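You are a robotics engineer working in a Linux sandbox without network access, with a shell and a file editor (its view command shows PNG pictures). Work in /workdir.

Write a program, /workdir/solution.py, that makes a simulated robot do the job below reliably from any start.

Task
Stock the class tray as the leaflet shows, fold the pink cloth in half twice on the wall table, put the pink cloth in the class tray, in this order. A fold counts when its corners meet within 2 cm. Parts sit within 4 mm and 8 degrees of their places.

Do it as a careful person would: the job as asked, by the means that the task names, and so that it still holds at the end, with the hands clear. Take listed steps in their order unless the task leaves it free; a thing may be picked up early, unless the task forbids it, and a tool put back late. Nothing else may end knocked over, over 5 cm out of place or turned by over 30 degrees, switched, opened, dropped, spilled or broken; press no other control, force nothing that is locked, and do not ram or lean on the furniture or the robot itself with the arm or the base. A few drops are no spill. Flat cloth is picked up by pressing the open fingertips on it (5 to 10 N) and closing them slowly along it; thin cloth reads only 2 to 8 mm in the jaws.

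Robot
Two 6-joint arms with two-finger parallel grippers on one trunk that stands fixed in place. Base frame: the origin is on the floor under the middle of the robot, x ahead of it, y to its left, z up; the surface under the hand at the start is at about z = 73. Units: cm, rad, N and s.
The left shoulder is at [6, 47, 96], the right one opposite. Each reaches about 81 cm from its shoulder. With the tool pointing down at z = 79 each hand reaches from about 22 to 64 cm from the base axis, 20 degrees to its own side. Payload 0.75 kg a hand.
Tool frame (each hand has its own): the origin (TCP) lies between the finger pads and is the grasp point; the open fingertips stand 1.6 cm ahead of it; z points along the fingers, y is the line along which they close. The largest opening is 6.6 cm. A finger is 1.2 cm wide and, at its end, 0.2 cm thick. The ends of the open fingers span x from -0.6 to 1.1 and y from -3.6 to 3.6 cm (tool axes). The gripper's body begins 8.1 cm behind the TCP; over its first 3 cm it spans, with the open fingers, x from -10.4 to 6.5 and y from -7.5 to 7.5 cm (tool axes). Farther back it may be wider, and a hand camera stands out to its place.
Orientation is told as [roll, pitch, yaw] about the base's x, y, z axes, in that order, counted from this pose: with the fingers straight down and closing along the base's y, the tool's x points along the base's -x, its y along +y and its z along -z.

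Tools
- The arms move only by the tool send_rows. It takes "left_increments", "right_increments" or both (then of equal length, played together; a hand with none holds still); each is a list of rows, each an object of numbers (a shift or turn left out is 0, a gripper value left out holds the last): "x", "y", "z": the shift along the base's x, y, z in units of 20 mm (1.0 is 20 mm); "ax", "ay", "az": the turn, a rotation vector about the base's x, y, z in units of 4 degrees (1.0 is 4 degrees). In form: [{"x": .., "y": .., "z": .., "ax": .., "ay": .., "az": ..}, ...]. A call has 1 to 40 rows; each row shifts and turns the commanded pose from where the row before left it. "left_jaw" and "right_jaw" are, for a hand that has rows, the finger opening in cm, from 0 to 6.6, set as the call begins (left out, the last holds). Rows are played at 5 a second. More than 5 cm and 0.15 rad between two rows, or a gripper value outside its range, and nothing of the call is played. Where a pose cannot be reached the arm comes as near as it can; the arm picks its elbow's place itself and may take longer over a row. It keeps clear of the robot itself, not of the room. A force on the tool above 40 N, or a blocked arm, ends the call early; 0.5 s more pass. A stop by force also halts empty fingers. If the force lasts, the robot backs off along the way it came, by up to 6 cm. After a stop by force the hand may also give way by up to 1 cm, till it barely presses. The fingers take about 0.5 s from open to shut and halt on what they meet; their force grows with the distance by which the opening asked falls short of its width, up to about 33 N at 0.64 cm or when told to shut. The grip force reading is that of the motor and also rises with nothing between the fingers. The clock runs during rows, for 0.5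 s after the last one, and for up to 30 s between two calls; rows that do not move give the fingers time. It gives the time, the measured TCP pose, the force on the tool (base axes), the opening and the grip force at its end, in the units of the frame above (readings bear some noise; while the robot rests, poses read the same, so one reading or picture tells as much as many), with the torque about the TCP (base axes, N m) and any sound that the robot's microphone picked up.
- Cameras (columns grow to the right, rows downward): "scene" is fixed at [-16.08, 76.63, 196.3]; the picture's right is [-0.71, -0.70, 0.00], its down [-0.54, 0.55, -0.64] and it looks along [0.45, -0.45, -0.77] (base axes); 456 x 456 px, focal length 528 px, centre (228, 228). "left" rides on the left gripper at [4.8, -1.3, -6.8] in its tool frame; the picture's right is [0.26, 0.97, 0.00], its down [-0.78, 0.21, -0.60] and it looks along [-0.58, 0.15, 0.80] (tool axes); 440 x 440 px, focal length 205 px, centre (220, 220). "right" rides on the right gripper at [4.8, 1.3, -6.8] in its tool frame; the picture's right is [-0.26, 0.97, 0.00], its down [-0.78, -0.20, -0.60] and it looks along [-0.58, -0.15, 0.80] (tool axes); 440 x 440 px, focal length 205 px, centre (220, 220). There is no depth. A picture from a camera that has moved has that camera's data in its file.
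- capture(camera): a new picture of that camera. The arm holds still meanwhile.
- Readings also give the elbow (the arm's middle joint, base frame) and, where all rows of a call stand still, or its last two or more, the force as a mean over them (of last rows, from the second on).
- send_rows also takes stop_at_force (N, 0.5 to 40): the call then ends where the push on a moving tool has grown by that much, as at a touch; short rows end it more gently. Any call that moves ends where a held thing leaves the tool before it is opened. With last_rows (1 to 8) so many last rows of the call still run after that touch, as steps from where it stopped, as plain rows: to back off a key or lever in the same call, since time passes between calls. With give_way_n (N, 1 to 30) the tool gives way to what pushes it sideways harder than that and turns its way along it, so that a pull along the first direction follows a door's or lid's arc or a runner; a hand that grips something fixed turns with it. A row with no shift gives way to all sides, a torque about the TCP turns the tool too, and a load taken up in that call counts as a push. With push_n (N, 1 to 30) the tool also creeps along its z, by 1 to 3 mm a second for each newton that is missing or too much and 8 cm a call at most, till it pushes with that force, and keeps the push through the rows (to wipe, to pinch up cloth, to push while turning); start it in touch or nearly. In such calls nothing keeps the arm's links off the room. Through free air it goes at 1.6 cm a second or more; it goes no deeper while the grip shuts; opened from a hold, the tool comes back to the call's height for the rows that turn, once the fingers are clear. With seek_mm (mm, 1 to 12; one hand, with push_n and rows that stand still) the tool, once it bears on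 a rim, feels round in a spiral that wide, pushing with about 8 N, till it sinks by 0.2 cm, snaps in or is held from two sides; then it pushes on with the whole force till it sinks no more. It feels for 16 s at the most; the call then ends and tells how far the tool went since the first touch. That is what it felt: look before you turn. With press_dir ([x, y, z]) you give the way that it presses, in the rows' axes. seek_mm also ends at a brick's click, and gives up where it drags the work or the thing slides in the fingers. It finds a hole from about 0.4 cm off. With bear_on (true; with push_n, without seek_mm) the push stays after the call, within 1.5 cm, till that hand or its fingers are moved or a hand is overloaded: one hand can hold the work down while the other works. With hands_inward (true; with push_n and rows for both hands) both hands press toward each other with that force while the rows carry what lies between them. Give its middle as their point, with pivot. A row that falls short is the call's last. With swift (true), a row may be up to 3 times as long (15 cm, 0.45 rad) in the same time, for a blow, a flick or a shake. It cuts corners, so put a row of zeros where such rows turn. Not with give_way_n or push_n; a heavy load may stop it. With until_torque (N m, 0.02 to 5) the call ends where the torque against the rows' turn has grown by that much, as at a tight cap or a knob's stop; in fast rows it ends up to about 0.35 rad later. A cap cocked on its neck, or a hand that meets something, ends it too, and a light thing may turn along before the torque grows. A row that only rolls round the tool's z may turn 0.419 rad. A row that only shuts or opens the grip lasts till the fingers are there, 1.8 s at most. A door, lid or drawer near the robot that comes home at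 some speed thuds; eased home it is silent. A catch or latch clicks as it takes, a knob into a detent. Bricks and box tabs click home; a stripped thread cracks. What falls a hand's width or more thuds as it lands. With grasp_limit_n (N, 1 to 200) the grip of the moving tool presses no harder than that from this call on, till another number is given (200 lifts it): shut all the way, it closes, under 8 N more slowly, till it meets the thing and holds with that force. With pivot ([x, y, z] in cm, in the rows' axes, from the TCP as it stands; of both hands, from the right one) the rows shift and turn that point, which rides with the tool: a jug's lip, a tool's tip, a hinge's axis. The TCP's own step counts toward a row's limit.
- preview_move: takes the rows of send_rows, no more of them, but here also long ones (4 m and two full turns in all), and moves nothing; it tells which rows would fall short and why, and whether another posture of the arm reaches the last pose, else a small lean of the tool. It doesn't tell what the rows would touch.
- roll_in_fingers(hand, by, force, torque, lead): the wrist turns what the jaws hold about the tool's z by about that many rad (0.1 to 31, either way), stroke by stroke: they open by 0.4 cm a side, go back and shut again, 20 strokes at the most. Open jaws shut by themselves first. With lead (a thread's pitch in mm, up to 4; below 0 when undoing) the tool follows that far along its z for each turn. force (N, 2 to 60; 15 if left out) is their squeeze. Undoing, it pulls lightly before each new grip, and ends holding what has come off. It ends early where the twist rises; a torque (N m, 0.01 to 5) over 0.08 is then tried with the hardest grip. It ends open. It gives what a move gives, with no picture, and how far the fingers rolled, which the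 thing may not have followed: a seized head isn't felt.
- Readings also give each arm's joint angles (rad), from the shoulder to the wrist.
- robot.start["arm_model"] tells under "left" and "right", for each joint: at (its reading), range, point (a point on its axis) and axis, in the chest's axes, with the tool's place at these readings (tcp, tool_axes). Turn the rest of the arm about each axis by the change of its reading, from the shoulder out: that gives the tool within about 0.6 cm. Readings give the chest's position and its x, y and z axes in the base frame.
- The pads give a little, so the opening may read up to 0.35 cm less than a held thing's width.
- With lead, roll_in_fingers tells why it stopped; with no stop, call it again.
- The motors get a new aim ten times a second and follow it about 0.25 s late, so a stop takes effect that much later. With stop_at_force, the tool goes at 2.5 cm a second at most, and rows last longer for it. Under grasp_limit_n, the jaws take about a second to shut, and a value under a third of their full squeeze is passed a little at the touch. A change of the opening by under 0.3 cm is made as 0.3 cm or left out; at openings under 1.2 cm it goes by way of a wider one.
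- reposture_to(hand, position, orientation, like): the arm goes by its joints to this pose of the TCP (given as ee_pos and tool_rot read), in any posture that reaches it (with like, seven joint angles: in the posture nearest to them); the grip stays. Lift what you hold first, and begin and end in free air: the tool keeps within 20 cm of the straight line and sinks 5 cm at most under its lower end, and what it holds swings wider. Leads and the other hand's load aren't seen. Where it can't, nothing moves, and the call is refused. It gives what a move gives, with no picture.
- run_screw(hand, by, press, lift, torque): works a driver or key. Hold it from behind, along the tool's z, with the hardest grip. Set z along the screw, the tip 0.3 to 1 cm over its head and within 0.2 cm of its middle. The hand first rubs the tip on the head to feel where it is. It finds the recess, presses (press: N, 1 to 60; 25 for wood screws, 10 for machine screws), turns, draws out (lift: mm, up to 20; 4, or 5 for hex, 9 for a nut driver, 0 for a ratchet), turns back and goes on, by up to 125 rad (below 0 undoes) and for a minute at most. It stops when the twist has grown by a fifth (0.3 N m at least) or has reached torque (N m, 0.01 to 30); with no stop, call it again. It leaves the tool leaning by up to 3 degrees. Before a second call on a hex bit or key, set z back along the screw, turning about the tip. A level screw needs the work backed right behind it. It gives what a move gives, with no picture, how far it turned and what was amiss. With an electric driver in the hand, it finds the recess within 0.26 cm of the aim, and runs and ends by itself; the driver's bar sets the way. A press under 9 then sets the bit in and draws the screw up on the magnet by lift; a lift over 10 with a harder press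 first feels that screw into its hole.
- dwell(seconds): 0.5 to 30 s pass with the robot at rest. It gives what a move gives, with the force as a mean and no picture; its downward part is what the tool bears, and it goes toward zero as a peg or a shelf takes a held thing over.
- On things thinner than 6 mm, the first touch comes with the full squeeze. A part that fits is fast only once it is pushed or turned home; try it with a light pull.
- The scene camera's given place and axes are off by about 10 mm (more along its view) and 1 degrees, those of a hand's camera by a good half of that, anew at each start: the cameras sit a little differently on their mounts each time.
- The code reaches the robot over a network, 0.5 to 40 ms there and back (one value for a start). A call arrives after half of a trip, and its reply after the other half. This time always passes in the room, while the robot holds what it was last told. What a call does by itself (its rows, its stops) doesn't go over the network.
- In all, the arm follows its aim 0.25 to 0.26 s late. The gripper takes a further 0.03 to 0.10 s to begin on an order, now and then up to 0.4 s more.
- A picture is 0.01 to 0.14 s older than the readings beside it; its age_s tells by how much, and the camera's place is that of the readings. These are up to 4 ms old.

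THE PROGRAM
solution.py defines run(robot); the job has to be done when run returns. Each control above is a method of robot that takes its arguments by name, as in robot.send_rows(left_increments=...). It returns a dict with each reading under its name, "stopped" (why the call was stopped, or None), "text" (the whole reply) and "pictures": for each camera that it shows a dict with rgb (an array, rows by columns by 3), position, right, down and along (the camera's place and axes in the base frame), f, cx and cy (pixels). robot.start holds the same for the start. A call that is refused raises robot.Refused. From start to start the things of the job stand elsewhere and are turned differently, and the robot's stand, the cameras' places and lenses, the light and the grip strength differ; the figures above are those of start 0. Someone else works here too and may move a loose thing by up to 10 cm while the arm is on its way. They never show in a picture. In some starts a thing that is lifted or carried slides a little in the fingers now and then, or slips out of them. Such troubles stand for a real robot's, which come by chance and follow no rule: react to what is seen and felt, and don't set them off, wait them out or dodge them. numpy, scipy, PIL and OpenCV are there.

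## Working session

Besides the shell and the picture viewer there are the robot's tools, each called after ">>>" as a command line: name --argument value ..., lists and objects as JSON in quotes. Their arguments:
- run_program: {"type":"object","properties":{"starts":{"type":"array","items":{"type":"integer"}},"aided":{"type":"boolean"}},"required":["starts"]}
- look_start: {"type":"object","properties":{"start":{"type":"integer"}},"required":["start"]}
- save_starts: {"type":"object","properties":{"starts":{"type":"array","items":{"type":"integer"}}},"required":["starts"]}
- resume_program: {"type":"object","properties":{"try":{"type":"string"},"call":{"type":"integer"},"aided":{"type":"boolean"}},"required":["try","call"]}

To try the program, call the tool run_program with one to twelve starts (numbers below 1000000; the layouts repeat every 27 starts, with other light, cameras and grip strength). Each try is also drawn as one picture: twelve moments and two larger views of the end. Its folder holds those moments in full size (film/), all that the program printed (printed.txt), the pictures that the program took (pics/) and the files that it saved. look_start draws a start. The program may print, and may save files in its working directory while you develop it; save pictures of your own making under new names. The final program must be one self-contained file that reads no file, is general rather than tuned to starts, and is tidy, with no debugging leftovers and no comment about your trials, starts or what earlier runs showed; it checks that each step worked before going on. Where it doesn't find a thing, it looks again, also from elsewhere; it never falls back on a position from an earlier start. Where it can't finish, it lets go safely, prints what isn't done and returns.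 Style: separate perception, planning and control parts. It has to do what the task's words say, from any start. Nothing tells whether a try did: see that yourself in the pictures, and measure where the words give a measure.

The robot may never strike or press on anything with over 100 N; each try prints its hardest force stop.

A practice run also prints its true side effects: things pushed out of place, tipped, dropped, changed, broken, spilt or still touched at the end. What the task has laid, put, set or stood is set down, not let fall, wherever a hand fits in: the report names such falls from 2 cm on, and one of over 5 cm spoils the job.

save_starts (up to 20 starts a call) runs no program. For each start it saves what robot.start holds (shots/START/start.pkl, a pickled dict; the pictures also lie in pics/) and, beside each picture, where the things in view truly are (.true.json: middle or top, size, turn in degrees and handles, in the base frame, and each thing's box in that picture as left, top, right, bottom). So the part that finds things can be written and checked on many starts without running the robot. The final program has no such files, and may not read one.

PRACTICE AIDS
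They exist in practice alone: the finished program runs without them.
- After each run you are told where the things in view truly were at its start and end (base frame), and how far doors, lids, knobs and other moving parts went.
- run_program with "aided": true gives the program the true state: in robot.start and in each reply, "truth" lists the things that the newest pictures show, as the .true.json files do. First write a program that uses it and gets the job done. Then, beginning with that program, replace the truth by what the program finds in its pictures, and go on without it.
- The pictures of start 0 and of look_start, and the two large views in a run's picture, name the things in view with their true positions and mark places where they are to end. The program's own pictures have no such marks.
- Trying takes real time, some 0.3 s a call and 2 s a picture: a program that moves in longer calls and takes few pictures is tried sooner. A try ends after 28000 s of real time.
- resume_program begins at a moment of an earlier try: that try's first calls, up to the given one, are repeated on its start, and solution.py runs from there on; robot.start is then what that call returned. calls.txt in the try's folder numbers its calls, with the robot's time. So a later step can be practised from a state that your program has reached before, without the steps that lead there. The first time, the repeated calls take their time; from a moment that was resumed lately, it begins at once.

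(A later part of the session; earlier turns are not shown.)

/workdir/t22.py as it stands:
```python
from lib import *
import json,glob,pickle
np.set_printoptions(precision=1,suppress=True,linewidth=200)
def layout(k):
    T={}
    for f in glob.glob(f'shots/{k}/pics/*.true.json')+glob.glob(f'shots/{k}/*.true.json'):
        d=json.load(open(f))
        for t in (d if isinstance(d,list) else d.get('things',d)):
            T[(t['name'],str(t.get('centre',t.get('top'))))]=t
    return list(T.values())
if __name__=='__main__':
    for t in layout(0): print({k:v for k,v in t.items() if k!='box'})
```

```bash
cd /workdir && python - <<'E' | cut -c1-260
from t22 import *
for k in (12,14):
  for t in layout(k): print({k:v for k,v in t.items() if k not in('box','own_corners')})
E
sed -n '/^class Kind/,/^def part_outline/p' src/d_parts.py | head -120; sed -n '/^class Board/,/^def find_board/p' src/e_room.py; ls shots | tr '\n' ' '
```

```text
{'name': 'class tray', 'centre': [48.2, -35.5, 76.4], 'size': [23.0, 35.0, 6.8], 'yaw': -86.0, 'tilt': 0, 'foot_top_z': [73.0, 79.8]}
{'name': 'ribbon spool', 'centre': [29.8, 34.9, 74.2], 'size': [4.6, 4.4, 1.8], 'yaw': -11.0, 'tilt': 9, 'foot_top_z': [72.9, 75.5]}
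{'name': 'ribbon spool', 'centre': [48.6, 43.4, 74.5], 'size': [4.6, 4.4, 1.8], 'yaw': -15.0, 'tilt': 0, 'foot_top_z': [73.6, 75.4]}
{'name': 'ribbon spool', 'centre': [38.6, 43.8, 74.5], 'size': [4.6, 4.4, 1.8], 'yaw': 76.0, 'tilt': 0, 'foot_top_z': [73.6, 75.4]}
{'name': 'ribbon spool', 'centre': [47.7, 31.3, 74.5], 'size': [4.6, 4.4, 1.8], 'yaw': 166.0, 'tilt': 0, 'foot_top_z': [73.6, 75.4]}
{'name': 'ribbon spool', 'centre': [31.6, 21.9, 73.9], 'size': [4.6, 4.4, 1.8], 'yaw': 3.0, 'tilt': 0, 'foot_top_z': [73.0, 74.8]}
{'name': 'stamen tube', 'centre': [41.2, 49.6, 76.4], 'size': [1.8, 1.8, 6.8], 'yaw': -75.0, 'tilt': 0, 'foot_top_z': [73.0, 79.8]}
{'name': 'stamen tube', 'centre': [55.3, 27.0, 77.0], 'size': [1.8, 1.8, 6.8], 'yaw': -83.0, 'tilt': 0, 'foot_top_z': [73.6, 80.4]}
{'name': 'stamen tube', 'centre': [59.6, 34.5, 77.0], 'size': [1.8, 1.8, 6.8], 'yaw': -83.0, 'tilt': 0, 'foot_top_z': [73.6, 80.4]}
{'name': 'stamen tube', 'centre': [62.9, 47.8, 76.4], 'size': [1.8, 1.8, 6.8], 'yaw': 81.0, 'tilt': 0, 'foot_top_z': [73.0, 79.8]}
{'name': 'tint pot', 'centre': [66.5, 26.0, 75.1], 'size': [2.7, 2.7, 4.2], 'yaw': 36.0, 'tilt': 0, 'foot_top_z': [73.0, 77.2]}
{'name': 'tint pot', 'centre': [37.4, 34.1, 75.7], 'size': [2.7, 2.7, 4.2], 'yaw': 118.0, 'tilt': 0, 'foot_top_z': [73.6, 77.8]}
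{'name': 'pink cloth', 'centre': [43.4, -0.2, 73.1], 'corners': [[29.2, -16.6, 73.1], [56.8, -16.5, 73.1], [57.6, 15.6, 73.1], [29.8, 16.6, 73.1]], 'top_z': 74.1, 'lies_open': 0.99}
{'name': 'wall table', 'top': [51.0, 0.0, 73.0], 'size': [98.0, 45.7], 'yaw': -90.0}
{'name': 'class tray', 'top': [42.4, -36.0, 73.5], 'size': [22.0, 22.5], 'yaw': -86.0}
{'name': 'parts board', 'centre': [47.2, 34.5, 74.1], 'size': [19.0, 31.0, 2.2], 'yaw': -90.0, 'tilt': 0, 'foot_top_z': [73.0, 75.2]}
{'name': 'class tray', 'centre': [54.0, -28.9, 76.4], 'size': [23.0, 35.0, 6.8], 'yaw': -90.0, 'tilt': 0, 'foot_top_z': [73.0, 79.8]}
{'name': 'ribbon spool', 'centre': [35.9, 45.1, 74.3], 'size': [4.6, 4.4, 1.8], 'yaw': -87.0, 'tilt': 12, 'foot_top_z': [73.0, 75.7]}
{'name': 'ribbon spool', 'centre': [52.0, 33.0, 74.5], 'size': [4.6, 4.4, 1.8], 'yaw': -70.0, 'tilt': 0, 'foot_top_z': [73.6, 75.4]}
{'name': 'ribbon spool', 'centre': [48.1, 41.6, 74.5], 'size': [4.6, 4.4, 1.8], 'yaw': 56.0, 'tilt': 0, 'foot_top_z': [73.6, 75.4]}
{'name': 'ribbon spool', 'centre': [64.8, 53.0, 73.9], 'size': [4.6, 4.4, 1.8], 'yaw': -139.0, 'tilt': 0, 'foot_top_z': [73.0, 74.8]}
{'name': 'ribbon spool', 'centre': [57.6, 25.7, 73.9], 'size': [4.6, 4.4, 1.8], 'yaw': -173.0, 'tilt': 0, 'foot_top_z': [73.0, 74.8]}
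{'name': 'stamen tube', 'centre': [54.3, 50.9, 76.4], 'size': [1.8, 1.8, 6.8], 'yaw': -145.0, 'tilt': 0, 'foot_top_z': [73.0, 79.8]}
{'name': 'stamen tube', 'centre': [47.6, 48.1, 77.0], 'size': [1.8, 1.8, 6.8], 'yaw': -146.0, 'tilt': 0, 'foot_top_z': [73.6, 80.4]}
{'name': 'stamen tube', 'centre': [40.2, 50.9, 76.4], 'size': [1.8, 1.8, 6.8], 'yaw': 142.0, 'tilt': 0, 'foot_top_z': [73.0, 79.8]}
{'name': 'stamen tube', 'centre': [50.9, 26.3, 76.4], 'size': [1.8, 1.8, 6.8], 'yaw': 107.0, 'tilt': 0, 'foot_top_z': [73.0, 79.8]}
{'name': 'tint pot', 'centre': [70.8, 43.0, 75.1], 'size': [2.7, 2.7, 4.2], 'yaw': 132.0, 'tilt': 0, 'foot_top_z': [73.0, 77.2]}
{'name': 'tint pot', 'centre': [71.0, 30.9, 74.3], 'size': [2.7, 2.7, 4.2], 'yaw': 90.0, 'tilt': 89, 'foot_top_z': [72.4, 76.2]}
{'name': 'pink cloth', 'centre': [50.7, 6.5, 73.1], 'corners': [[36.7, -10.2, 73.1], [64.4, -9.6, 73.1], [64.6, 22.5, 73.1], [36.8, 23.1, 73.1]], 'top_z': 74.1, 'lies_open': 0.98}
{'name': 'wall table', 'top': [56.0, 5.0, 73.0], 'size': [98.0, 45.7], 'yaw': -90.0}
{'name': 'class tray', 'top': [48.2, -29.0, 73.5], 'size': [22.0, 22.5], 'yaw': -90.0}
{'name': 'parts board', 'centre': [52.2, 39.5, 74.1], 'size': [19.0, 31.0, 2.2], 'yaw': -90.0, 'tilt': 0, 'foot_top_z': [73.0, 75.2]}
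class Kind:
    """A round thing: sections (radius, from, to) along its axis, and circles drawn on its faces."""
    name: str
    sections: tuple
    circles: tuple = ()

    @property
    def radius(self):
        return self.sections[-1][0]

    @property
    def half(self):
        return self.sections[-1][2]


SPOOL = Kind("spool", ((2.28, -0.9, 0.9),), (1.105, 0.47))
TUBE = Kind("tube", ((0.77, -3.4, 2.0), (0.873, 2.0, 3.4)))
POT = Kind("pot", ((1.23, -2.1, 0.85), (1.33, 0.85, 2.1)))


@dataclass(eq=False)
class Part:
    """`tone` is brightness against the table, redness and blueness; `place` is the foot's in the tray."""
    colour: str
    kind: Kind
    tone: tuple
    place: tuple
    centre: np.ndarray = None
    axis: np.ndarray = None
    fit: float = 0.0

    def __str__(self):
        return f"{self.colour} {self.kind.name}"

    @property
    def foot(self):
        return self.centre - self.kind.half * self.axis

    @property
    def upright(self):
        return self.axis[2] > 0.8

    def solids(self):
        return [Cylinder(self.centre, self.axis, *section) for section in self.kind.sections]

    def hull(self, margin=0.0):
        rim = (self.kind.radius + margin) * circle(12)[:, :2] @ across(self.axis)
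        return np.vstack([self.centre + rim + end * (self.kind.half + margin) * self.axis for end in (-1, 0, 1)])

    def moved(self, pose):
        return replace(self, centre=pose(self.centre), axis=pose.R @ self.axis)


def leaflet_parts():
    """The parts in the leaflet's order; places are (toward the rack, left, up) from the tray's middle."""
    return [Part("purple", POT, (-0.15, 0.44, 0.73), (14.03, 2.19, 0.5)),
            Part("brown", POT, (-0.5, 0.35, -0.26), (14.03, -2.19, 0.5)),
            Part("green", SPOOL, (-0.45, -0.64, -0.46), (13.54, 7.8, 0.5)),
            Part("white", SPOOL, (0.45, 0.02, 0.02), (13.54, -7.8, 0.5)),
            Part("red", SPOOL, (-0.45, 1.09, 0.13), (13.54, 7.8, 2.3)),
            Part("yellow", SPOOL, (0.0, 0.17, -1.18), (13.54, -7.8, 2.3)),
            Part("grey", SPOOL, (0.05, 0.0, 0.07), (13.54, 7.8, 4.1)),
            Part("black", TUBE, (-1.0, 0.0, 0.07), (8.26, 6.9, 0.5)),
            Part("orange", TUBE, (-0.1, 0.53, -0.75), (8.26, 2.3, 0.5)),
            Part("cream", TUBE, (0.4, 0.05, -0.13), (8.26, -2.3, 0.5)),
            Part("pink", TUBE, (0.3, 0.46, 0.26), (8.26, -6.9, 0.5))]


def tones(rgb):
    logs = np.log(rgb + np.float32(6))
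    return np.stack([logs.mean(-1), *chroma(rgb)], -1)


class TopView:
    """Views merged on one level as if seen from above; only what lies on that level comes out sharp."""

    CELL = 0.2

    def __init__(self, views, low, high, z):
        xs, ys = (np.arange(a, b, self.CELL) for a, b in zip(low[:2], high[:2]))
        self.points = np.stack([*np.meshgrid(xs, ys, indexing="ij"), np.full((len(xs), len(ys)), z)], -1)
        layers = []
        for view in views:
            pixels, distance = view.project(self.points), norm(self.points - view.camera.p, axis=2)
            seen = view.sees(pixels) & (distance < 55) & (view.camera.p[2] - z > 0.35 * distance)
            layers.append(np.where(seen[..., None], tones(view.sample(pixels)), np.float32(np.inf)))
        layers = np.array(layers)
        self.count = np.isfinite(layers[..., 0]).sum(0)
        rough = self.median(layers)
        for layer in layers:
            seen = np.isfinite(layer[..., 0])
            if seen.sum() > 100:
                layer[..., 0] -= np.median(layer[seen, 0] - rough[seen, 0])
        self.tones = self.median(layers)
        self.tones[..., 0] -= np.median(self.tones[self.count > 0, 0]) if self.count.any() else 0

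    def median(self, layers):
        ordered, count = np.sort(layers, 0), np.maximum(self.count, 1)[None, ..., None]
        both = np.take_along_axis(ordered, (count - 1) // 2, 0) + np.take_along_axis(ordered, count // 2, 0)
        return np.where(self.count[..., None] > 0, both[0] / 2, np.float32(0))

    def around(self, offsets):
        """The tones at these offsets from every cell."""
        rows, columns = self.count.shape
        padded = np.pad(self.tones, ((25, 25), (25, 25), (0, 0)), "edge")
        return np.array([padded[i:i + rows, j:j + columns] for i, j in np.round(offsets[:, :2] / self.CELL).astype(int) + 25])

    def patches(self, inner, outer):
        """How much each cell looks like the middle of an even patch that stands out, and the patch's tone."""
        inside, weights = self.around(inner), np.float32([1, 1.5, 1.5])
        tone = inside.mean(0)
        uneven = (abs(inside - tone) @ weights).mean(0)
        contrast = np.sqrt(np.minimum(abs(self.around(outer) - tone) @ weights, 0.8)).mean(0)
        return np.where(self.count > 0, contrast - 0.8 * np.sqrt(uneven), -9), tone


def part_outline(part, eye):
class Board:
    """The wooden board with four rings at one end."""

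    SIZE = (31.0, 19.0)
    RINGS = np.array([(11.6, v, 0.0) for v in (-6.9, -2.3, 2.3, 6.9)])

    def __init__(self, pose):
        self.pose = pose

    def solids(self):
        length, width = np.array(self.SIZE) / 2
        return ([Box(self.pose, (-length, -width, -2), (length, width, BOARD_TOP))]
                + [Cylinder(ring, UP, 1.6, 0, 2.2) for ring in self.pose(self.RINGS)])


def find_board(views, low, high):
0 1 10 11 12 13 14 15 16 17 18 19 2 20 21 22 23 24 25 26 27 28 29 3 30 4 5 6 7 8 9 
```

```bash
cd /workdir && sed -n '/^class Kinematics/,$p' src/a_head.py; sed -n 1,30p src/a_head.py;  sed -n 1,75p src/d_parts.py
```

```text
class Kinematics:
    """One arm: waist, shoulder, elbow and a three-joint wrist."""

    UPPER_ARM, FOREARM, HAND = (5.955, 30.0), 30.0, 19.97
    LOW = np.array([-3.0, -1.78, 0.06, -3.0, -1.8, -3.0])
    HIGH = np.array([3.0, 1.2, 3.07, 3.0, 2.16, 3.0])

    def __init__(self, side):
        self.sign = 1 if side == "right" else -1
        self.shoulder = np.array([6.0, -47.0 * self.sign, 96.0])

    def joints(self, q):
        """The elbow, the wrist and the tool's pose."""
        upper = rot_z(self.sign * q[0]) @ rot_y(q[1])
        lower = upper @ rot_y(q[2])
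        hand = lower @ rot_z(self.sign * q[3]) @ rot_y(q[4]) @ rot_z(self.sign * q[5])
        elbow = self.shoulder + upper @ [self.UPPER_ARM[0], 0, self.UPPER_ARM[1]]
        wrist = elbow + lower[:, 2] * self.FOREARM
        return elbow, wrist, Pose(wrist + hand[:, 2] * self.HAND, hand)

    def forward(self, q):
        return self.joints(q)[2]

    def wrist_range(self, pose):
        return norm(pose.p - self.HAND * pose.R[:, 2] - self.shoulder)

    def inverse(self, pose, near=None):
        """The elbow-up joint angles of a pose; beyond reach, those of the stretched arm."""
        w = pose.p - self.HAND * pose.R[:, 2] - self.shoulder
        upper, bend = hypot(*self.UPPER_ARM), atan2(*self.UPPER_ARM)
        span = np.clip(norm(w), 5.0, upper + self.FOREARM - 1e-3)
        inner = acos((upper ** 2 + span ** 2 - self.FOREARM ** 2) / (2 * upper * span))
        q1 = atan2(hypot(w[0], w[1]), w[2]) - inner - bend
        q2 = acos((span ** 2 - upper ** 2 - self.FOREARM ** 2) / (2 * upper * self.FOREARM)) + bend
        m = (rot_z(bearing(w)) @ rot_y(q1 + q2)).T @ pose.R
        q3, q4, q5 = atan2(m[1, 2], m[0, 2]), acos(np.clip(m[2, 2], -1, 1)), atan2(m[2, 1], -m[2, 0])
        signs = np.array([self.sign, 1, 1, self.sign, 1, self.sign])
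        both = signs * wrap(np.array([[bearing(w), q1, q2, q3, q4, q5],
                                      [bearing(w), q1, q2, q3 + pi, -q4, q5 + pi]]))
        if near is None:
            return both[0]
        return both[np.argmin(norm(both - near, axis=1))]

    def nudge(self, q, point, target, joints):
        """Small turns of three joints that bring a point of the tool to a target; if these can't, the first three."""
        here, turns = self.forward(q)(point), np.zeros(6)
        levers = np.array([(self.forward(q + 1e-4 * joint)(point) - here) / 1e-4 for joint in np.eye(6)])
        if np.linalg.svd(levers[joints])[1][-1] < 6:
            joints = [0, 1, 2]
        for _ in range(2):
            turns[joints] += np.linalg.lstsq(levers[joints].T, target - self.forward(q + turns)(point), rcond=0.03)[0]
        return turns

    def reaches(self, pose, spare=1.0):
        q = self.inverse(pose)
        within = (q > self.LOW).all() and (q < self.HIGH).all()
        return within and self.wrist_range(pose) < hypot(*self.UPPER_ARM) + self.FOREARM - spare

    def weight_torques(self, q):
        """Rough torques (N m) of the arm's own weight about the shoulder and the elbow."""
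        elbow, wrist, tool = self.joints(q)
        out = heading(self.sign * q[0])
        masses = ((0.7 * elbow + 0.3 * self.shoulder, 0.8), (0.35 * elbow + 0.65 * wrist, 0.73),
                  (0.55 * wrist + 0.45 * tool.p, 0.72))
        return np.array([sum(0.0981 * m * (p - joint) @ out for p, m in masses[first:])
                         for first, joint in enumerate((self.shoulder, elbow))])


class Box:
    def __init__(self, pose, low, high):
        self.pose = Pose(pose((np.array(low) + high) / 2), pose.R)
        self.half = (np.array(high) - low) / 2
        self.centre, self.size = self.pose.p, norm(self.half)

    def distance(self, points):
        beyond = abs(self.pose.local(points)) - self.half
        return norm(np.maximum(beyond, 0), axis=-1) + np.minimum(beyond.max(-1), 0)


class Cylinder:
    def __init__(self, base, axis, radius, low, high, bore=-9.0):
        self.centre, self.axis, self.half = base + axis * (low + high) / 2, axis, (high - low) / 2
        self.radius, self.bore, self.size = radius, bore, hypot(radius, self.half)

    def distance(self, points):
        offsets = points - self.centre
        along = offsets @ self.axis
        off_axis = np.sqrt(np.maximum((offsets ** 2).sum(-1) - along ** 2, 0))
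        side, end = np.maximum(off_axis - self.radius, self.bore - off_axis), abs(along) - self.half
        return np.hypot(np.maximum(side, 0), np.maximum(end, 0)) + np.minimum(np.maximum(side, end), 0)


def circle(count):
    angles = np.arange(count) * 2 * pi / count
    return np.c_[np.cos(angles), np.sin(angles), np.zeros(count)]


def across(axis):
    """Two directions square to the axis and to each other."""
    first = unit(np.cross(axis, [1, 0, 0] if abs(axis[0]) < 0.7 else [0, 1, 0]))
    return np.array([first, np.cross(axis, first)])


def inset(points, corners):
    """How far points lie inside the anticlockwise corners."""
    inward = np.cross(UP, unit(np.roll(corners, -1, 0) - corners))
    return ((points[:, None] - corners) * inward).sum(2).min(1)


"""Stock the class tray as the leaflet shows, fold the pink cloth twice and lay it in the tray.

Units are cm and rad in the robot's base frame. The file has five parts: geometry, perception,
planning, control and the job itself.
"""
from collections import namedtuple
from contextlib import suppress
from copy import copy
from dataclasses import dataclass, field, replace
from functools import lru_cache
from itertools import product
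from math import acos, atan2, ceil, cos, degrees, hypot, pi, radians, sin

import cv2
import numpy as np
from numpy.linalg import norm
from scipy.ndimage import map_coordinates
from scipy.optimize import least_squares, linear_sum_assignment
from scipy.spatial.transform import Rotation

TABLE_Z = 73.0
UP = np.array([0.0, 0.0, 1.0])
PAD = np.array([0.29, 0.0, 0.9])  # the middle of the finger pads in the tool's frame
TIP = np.array([0.29, 0.0, 1.6])  # the point between the fingertips


class Trouble(Exception):
    """A step did not work."""


# ======================================================================================
# Perception: spools, tubes and pots
# ======================================================================================

@dataclass(frozen=True)
class Kind:
    """A round thing: sections (radius, from, to) along its axis, and circles drawn on its faces."""
    name: str
    sections: tuple
    circles: tuple = ()

    @property
    def radius(self):
        return self.sections[-1][0]

    @property
    def half(self):
        return self.sections[-1][2]


SPOOL = Kind("spool", ((2.28, -0.9, 0.9),), (1.105, 0.47))
TUBE = Kind("tube", ((0.77, -3.4, 2.0), (0.873, 2.0, 3.4)))
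POT = Kind("pot", ((1.23, -2.1, 0.85), (1.33, 0.85, 2.1)))


@dataclass(eq=False)
class Part:
    """`tone` is brightness against the table, redness and blueness; `place` is the foot's in the tray."""
    colour: str
    kind: Kind
    tone: tuple
    place: tuple
    centre: np.ndarray = None
    axis: np.ndarray = None
    fit: float = 0.0

    def __str__(self):
        return f"{self.colour} {self.kind.name}"

    @property
    def foot(self):
        return self.centre - self.kind.half * self.axis

    @property
    def upright(self):
        return self.axis[2] > 0.8

    def solids(self):
        return [Cylinder(self.centre, self.axis, *section) for section in self.kind.sections]

    def hull(self, margin=0.0):
        rim = (self.kind.radius + margin) * circle(12)[:, :2] @ across(self.axis)
        return np.vstack([self.centre + rim + end * (self.kind.half + margin) * self.axis for end in (-1, 0, 1)])

    def moved(self, pose):
        return replace(self, centre=pose(self.centre), axis=pose.R @ self.axis)


def leaflet_parts():
    """The parts in the leaflet's order; places are (toward the rack, left, up) from the tray's middle."""
    return [Part("purple", POT, (-0.15, 0.44, 0.73), (14.03, 2.19, 0.5)),
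            Part("brown", POT, (-0.5, 0.35, -0.26), (14.03, -2.19, 0.5)),
            Part("green", SPOOL, (-0.45, -0.64, -0.46), (13.54, 7.8, 0.5)),
            Part("white", SPOOL, (0.45, 0.02, 0.02), (13.54, -7.8, 0.5)),
            Part("red", SPOOL, (-0.45, 1.09, 0.13), (13.54, 7.8, 2.3)),
            Part("yellow", SPOOL, (0.0, 0.17, -1.18), (13.54, -7.8, 2.3)),
            Part("grey", SPOOL, (0.05, 0.0, 0.07), (13.54, 7.8, 4.1)),
            Part("black", TUBE, (-1.0, 0.0, 0.07), (8.26, 6.9, 0.5)),
            Part("orange", TUBE, (-0.1, 0.53, -0.75), (8.26, 2.3, 0.5)),
            Part("cream", TUBE, (0.4, 0.05, -0.13), (8.26, -2.3, 0.5)),
            Part("pink", TUBE, (0.3, 0.46, 0.26), (8.26, -6.9, 0.5))]


def tones(rgb):
    logs = np.log(rgb + np.float32(6))
```

```bash
cd /workdir && wc -l src/*.py && cat src/h_plan.py
```

```text
   218 src/a_head.py
   167 src/b_view.py
   172 src/c_cloth.py
   316 src/d_parts.py
   201 src/e_room.py
   246 src/h_plan.py
   162 src/i_fold.py
   245 src/m_arm.py
   166 src/p_job.py
   258 src/q_stock.py
   272 src/r_fold.py
  2423 total
# ======================================================================================
# Planning: grasps, places and routes
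# ======================================================================================

TRAVEL_Z = TABLE_Z + 8.7
GRIP_HEIGHT = {SPOOL: -0.1, TUBE: 2.2, POT: 0.8}
MOUTHS = {SPOOL: Tray.PEG_TOP, TUBE: 2.76, POT: 1.83}
BEST_PITCH = {SPOOL: radians(20), TUBE: radians(35), POT: radians(30)}


def grid(xs, ys, zs):
    return np.stack(np.meshgrid(xs, ys, zs), -1).reshape(-1, 3)


@lru_cache
def hand_points(opening):
    """Points on the gripper, in its frame."""
    fingers = [grid(np.linspace(-0.5 - 0.3 * back, 1.05 + 0.17 * back, 4),
                    np.outer([-1, 1], opening / 2 + np.array([0, 0.3 + 0.41 * back])).ravel(), [1.6 - back])
               for back in (0, 0.5, 1, 1.5, 2, 2.6, 3.3, 4, 5, 6, 7, 8.3)]
    return np.vstack([*fingers,
                      grid([-2.6, 0, 2.6], np.linspace(-7.5, 7.5, 11), [-8.1, -11.1]),
                      grid([-10.4, -8, -5.5], [-2.5, 0, 2.5], [-8.1, -10.5, -13]),
                      grid([3.5, 5, 6.5], [-3, -1, 1, 3], [-6.5, -8.1, -10.5]),
                      grid([-4, 4], [-4, 0, 4], [-14, -17, -20, -23])])


class Room:
    """All that is known of the table and of what stands on it."""

    def __init__(self, low, high, board, leaflet):
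        self.low, self.high, self.board, self.leaflet = low, high, board, leaflet
        self.tray = self.cloth = self.spots = None
        self.parts, self.stocked = {}, []

    def seated(self, part):
        return replace(part, centre=self.tray.pose(part.place + part.kind.half * UP), axis=self.tray.pose.R[:, 2])

    def is_seated(self, part):
        miss = self.tray.pose.local(part.foot) - part.place
        return norm(miss[:2]) < 0.45 and abs(miss[2]) < 0.55 and part.axis[2] > 0.985

    def things(self, skip=None):
        loose = [part for part in self.parts.values() if skip is None or part.colour != skip.colour]
        return loose + [self.seated(part) for part in self.stocked]

    def floors(self):
        table = Box(Pose([0, 0, 0]), self.low - 5 * UP, self.high)
        return [table] + [thing.solids()[0] for thing in (self.board, self.tray) if thing]

    def fixtures(self):
        """The wall, the robot's own deck and the leaflet."""
        origin = Pose([0, 0, 0])
        solids = [Box(origin, (self.high[0] - 0.3, -99, 0), (120, 99, 200)), Box(origin, (-30, -40, 0), (17, 40, 83))]
        return solids + ([self.leaflet] if self.leaflet else [])

    def obstacles(self, skip=None):
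        solids = self.fixtures() + [solid for thing in (self.board, self.tray) if thing for solid in thing.solids()[1:]]
        return solids + [solid for part in self.things(skip) for solid in part.solids()]


def distances(solids, points):
    low, high = points.min(0), points.max(0)
    near = [s for s in solids if norm(s.centre - np.clip(s.centre, low, high)) < s.size + 3]
    return np.min([s.distance(points) for s in near] + [np.full(len(points), 9.0)], 0)


def clearance(pose, opening, obstacles, floors=()):
    """The room round the hand, less an allowance that grows with the distance from the fingertips."""
    local = hand_points(opening)
    points, allowance = pose(local), 0.06 * (1.6 - local[:, 2])
    room = (distances(obstacles, points) - allowance).min()
    return -1.0 if floors and (distances(floors, points) - allowance).min() < 0 else room


def posture_cost(kinematics, pose):
    """How awkward a pose and the lift from it are for the arm; infinite if out of reach."""
    if pose.R[2, 2] > -0.55 or abs(pose.R[2, 1]) > 0.36:
        return np.inf
    lifted = pose.shifted(9 * UP)
    span = max(kinematics.wrist_range(pose), kinematics.wrist_range(lifted))
    if span > 59.7:
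        return np.inf
    q = kinematics.inverse(pose)
    spare, bend = np.minimum(q - kinematics.LOW, kinematics.HIGH - q), min(q[4], kinematics.inverse(lifted)[4])
    if spare.min() < 0.04 or bend < 0.1:
        return np.inf
    return (0.1 * max(span - 54, 0) ** 2 + 8 * np.maximum(0.3 - spare, 0).max() + 6 * max(0.35 - bend, 0)
            + 0.5 * q[3] ** 2 + 0.1 * q[5] ** 2 + 8 * pose.R[2, 1] ** 2)


def crowding_cost(room):
    return np.inf if room < -0.15 else 6 * max(1.2 - room, 0) ** 3


def axis_frame(axis):
    first, second = across(axis)
    return np.c_[first, second, axis]


def spins(part):
    """Frames with z along the part's axis; for a lying part, only those whose x is about vertical."""
    if part.upright:
        return [axis_frame(part.axis) @ rot_z(a) for a in np.radians(np.arange(0, 360, 10))]
    side = unit(np.cross(UP, part.axis))
    level = np.c_[np.cross(side, part.axis), side, part.axis]
    return [level @ rot_z(a) for a in np.radians([-20, -10, 0, 10, 20, 160, 170, 180, 190, 200])]


Move = namedtuple("Move", "cost pose opening", defaults=(np.inf, None, 0.0))


def best_move(moves):
    return min(moves, key=lambda move: move.cost, default=Move())


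def plan_grasp(kinematics, room, part, pitch):
    """The best way to take a part with the fingers at this angle to its axis."""
    obstacles, floors, kind, moves = room.obstacles(part), room.floors(), part.kind, []
    height = GRIP_HEIGHT[kind] if abs(pitch) < 1.0 else 0.0
    for frame in spins(part):
        axes = frame @ tool_axes(0, pitch)
        pose = Pose(part.centre + height * part.axis - axes @ PAD, axes)
        cost = posture_cost(kinematics, pose)
        if cost == np.inf:
            continue
        for spare in (2.1, 1.2):
            opening = min(2 * kind.radius + spare, 6.6)
            tips = np.vstack([pose(hand_points(width)[:16]) for width in (opening, 2 * kind.radius)])
            rise = max((0.75 if part.upright else 0.2) - distances(floors, tips).min(), 0)
            lifted = pose.shifted(rise * unit(UP - axes[2, 1] * axes[:, 1]))
            bite = (lifted(hand_points(0)[:16]) - part.centre)[:, 2].min() - (0.4 if part.upright else -0.2) * min(kind.half, 1)
            if bite < 0 or (part.upright and kind is not SPOOL):
                gap = clearance(lifted, opening, obstacles, floors)
                moves.append(Move(cost + crowding_cost(gap) + 0.8 * (2.1 - spare) + 0.5 * rise, lifted, opening))
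    return best_move(moves)


def holding_poses(held, goal):
    """Tool poses that bring a held part (given in the tool's frame) to the goal."""
    frame = axis_frame(held.axis)
    if not goal.upright:
        side = unit(np.cross(held.axis, np.cross([0, 1, 0], held.axis)))
        frame = np.c_[np.cross(side, held.axis), side, held.axis]
    return [Pose(goal.centre - spin @ frame.T @ held.centre, spin @ frame.T) for spin in spins(goal)]


def plan_release(kinematics, room, held, goals, heights=(0.0,), present=None):
    """The best pose for letting go at one of the goals (cost, part); the part may be let go a little high."""
    obstacles, moves = room.obstacles(held), []
    floors = [Box(floor.pose.shifted(-0.25 * UP), -floor.half, floor.half) for floor in room.floors()]
    for goal_cost, goal in goals:
        for pose in holding_poses(held, goal):
            cost = goal_cost + posture_cost(kinematics, pose)
            if present and norm(present.p - pose.p) < 12:
                cost += min(10 * present.gap(pose)[1], 2.0)
            for height, spare in product(heights, (2.1, 0.8)) if cost < np.inf else ():
                opening, raised = min(2 * held.kind.radius + spare, 6.6), pose.shifted(height * UP)
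                gap = clearance(raised, opening, obstacles, floors)
                fall_cost = 2 * height + 40 * (height > 2)
                moves.append(Move(cost + crowding_cost(gap) + fall_cost + 0.3 * (2.1 - spare), raised, opening))
    return best_move(moves)


def mouth_of(part):
    """Where the part's foot enters its cup or meets its peg, in the tray's frame."""
    return np.r_[part.place[:2], MOUTHS[part.kind]]


def release_heights(part):
    return (0.0, 0.6, 1.2, 1.7, 2.4) if part.kind is SPOOL else (0.0,)


def plan_carry(kinematics, room, part, goals, heights=(0.0,)):
    """The grasp that suits both where the part is and where it is to go."""
    moves = []
    for pitch in np.radians(np.arange(-20, 51, 5) if part.upright else np.arange(40, 141, 10)):
        grasp = plan_grasp(kinematics, room, part, pitch)
        cost = grasp.cost + 3 * (pitch - BEST_PITCH[part.kind]) ** 2 * part.upright
        if cost < best_move(moves).cost:
            release = plan_release(kinematics, room, part.moved(grasp.pose.inverse()), goals, heights)
            moves.append(grasp._replace(cost=cost + release.cost))
    return best_move(moves)


def relay_spot(room, shoulders, part):
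    """A smooth, free spot on the cloth that both hands reach."""
    points, creases = room.spots
    span = np.max([norm((points - shoulder)[:, :2], axis=1) for shoulder in shoulders], 0)
    room_round = distances(room.obstacles(part), points + UP)
    return points[np.argmin(span + 500 * creases + 3 * np.maximum(7 - room_round, 0))]


def bare_spot(room):
    """Where both hands reach the bare strip between the table's front edge and the cloth, and its width there."""
    near_edge, ys = room.cloth[[0, 3]], np.arange(-8.0, 5.0)
    widths = np.minimum(np.interp(ys, near_edge[:, 1], near_edge[:, 0]) - room.low[0], 9.0)
    best = np.argmax(np.minimum(widths, 7.0) - 0.03 * abs(ys + 2))
    return np.array([room.low[0] + widths[best] / 2 + 0.1, ys[best], TABLE_Z]), widths[best]


def relay_goals(part, spot):
    """Standing on the spot, or else lying there, best with the cap toward the robot."""
    goals = [(0.0, replace(part, centre=spot + part.kind.half * UP, axis=UP))]
    if not part.upright:
        goals += [(10 + 2 * turn ** 2, replace(part, centre=spot + part.kind.radius * UP, axis=heading(pi + turn)))
                  for turn in np.radians(np.arange(-180, 180, 20))]
    return goals


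def looks_round(kinematics, room, point):
    """Poses from which the hand's camera sees the surroundings of a point from several sides."""
    away, poses = (point - kinematics.shoulder) * [1, 1, 0], []
    for short, aside in ((5, -8), (5, 8), (15, 5), (15, -5)):
        azimuth = bearing(away) + aside / norm(away)
        for span in np.clip(norm(away) - short, 28, 60) - np.arange(0, 20, 3):
            lean = radians(np.interp(span, (50, 60), (-12, 15)))
            pose = Pose(kinematics.shoulder + span * heading(azimuth) - 4 * UP, tool_axes(azimuth, lean))
            if kinematics.reaches(pose) and clearance(pose, 6.6, room.obstacles()) > 1.5:
                poses.append(pose)
                break
    return poses


def raised(pose, load=None):
    """The pose, lifted until the hand and its load are above all that stands on the table."""
    points = hand_points(6.6) if load is None else np.vstack([hand_points(6.6), load.hull()])
    return pose.shifted(max(TRAVEL_Z - pose(points)[:, 2].min(), 0) * UP)


def plan_route(kinematics, room, start, goal, load=None):
    """Poses from above the start to above the goal, swung by the joints and drawn in where needed."""
    ends = [raised(start, load), raised(goal, load)]
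    first, last = (kinematics.inverse(pose) for pose in ends)
    count = max(2, ceil(abs(last - first).max() / 0.15))
    obstacles, routes = room.obstacles(load), []
    for inward in (0, 5, 10, 16):
        route = []
        for share in np.arange(1, count) / count:
            pose = kinematics.forward(first + share * (last - first))
            pull = inward * min(1, 3 * share, 3 - 3 * share) * unit((kinematics.shoulder - pose.p) * [1, 1, 0])
            route.append(raised(pose.shifted(pull), load))
        routes.append((min(min(clearance(pose, 6.6, obstacles) for pose in route), 1.0) - 0.01 * inward, route))
    return [ends[0], *max(routes, key=lambda route: route[0])[1], ends[1]]
```

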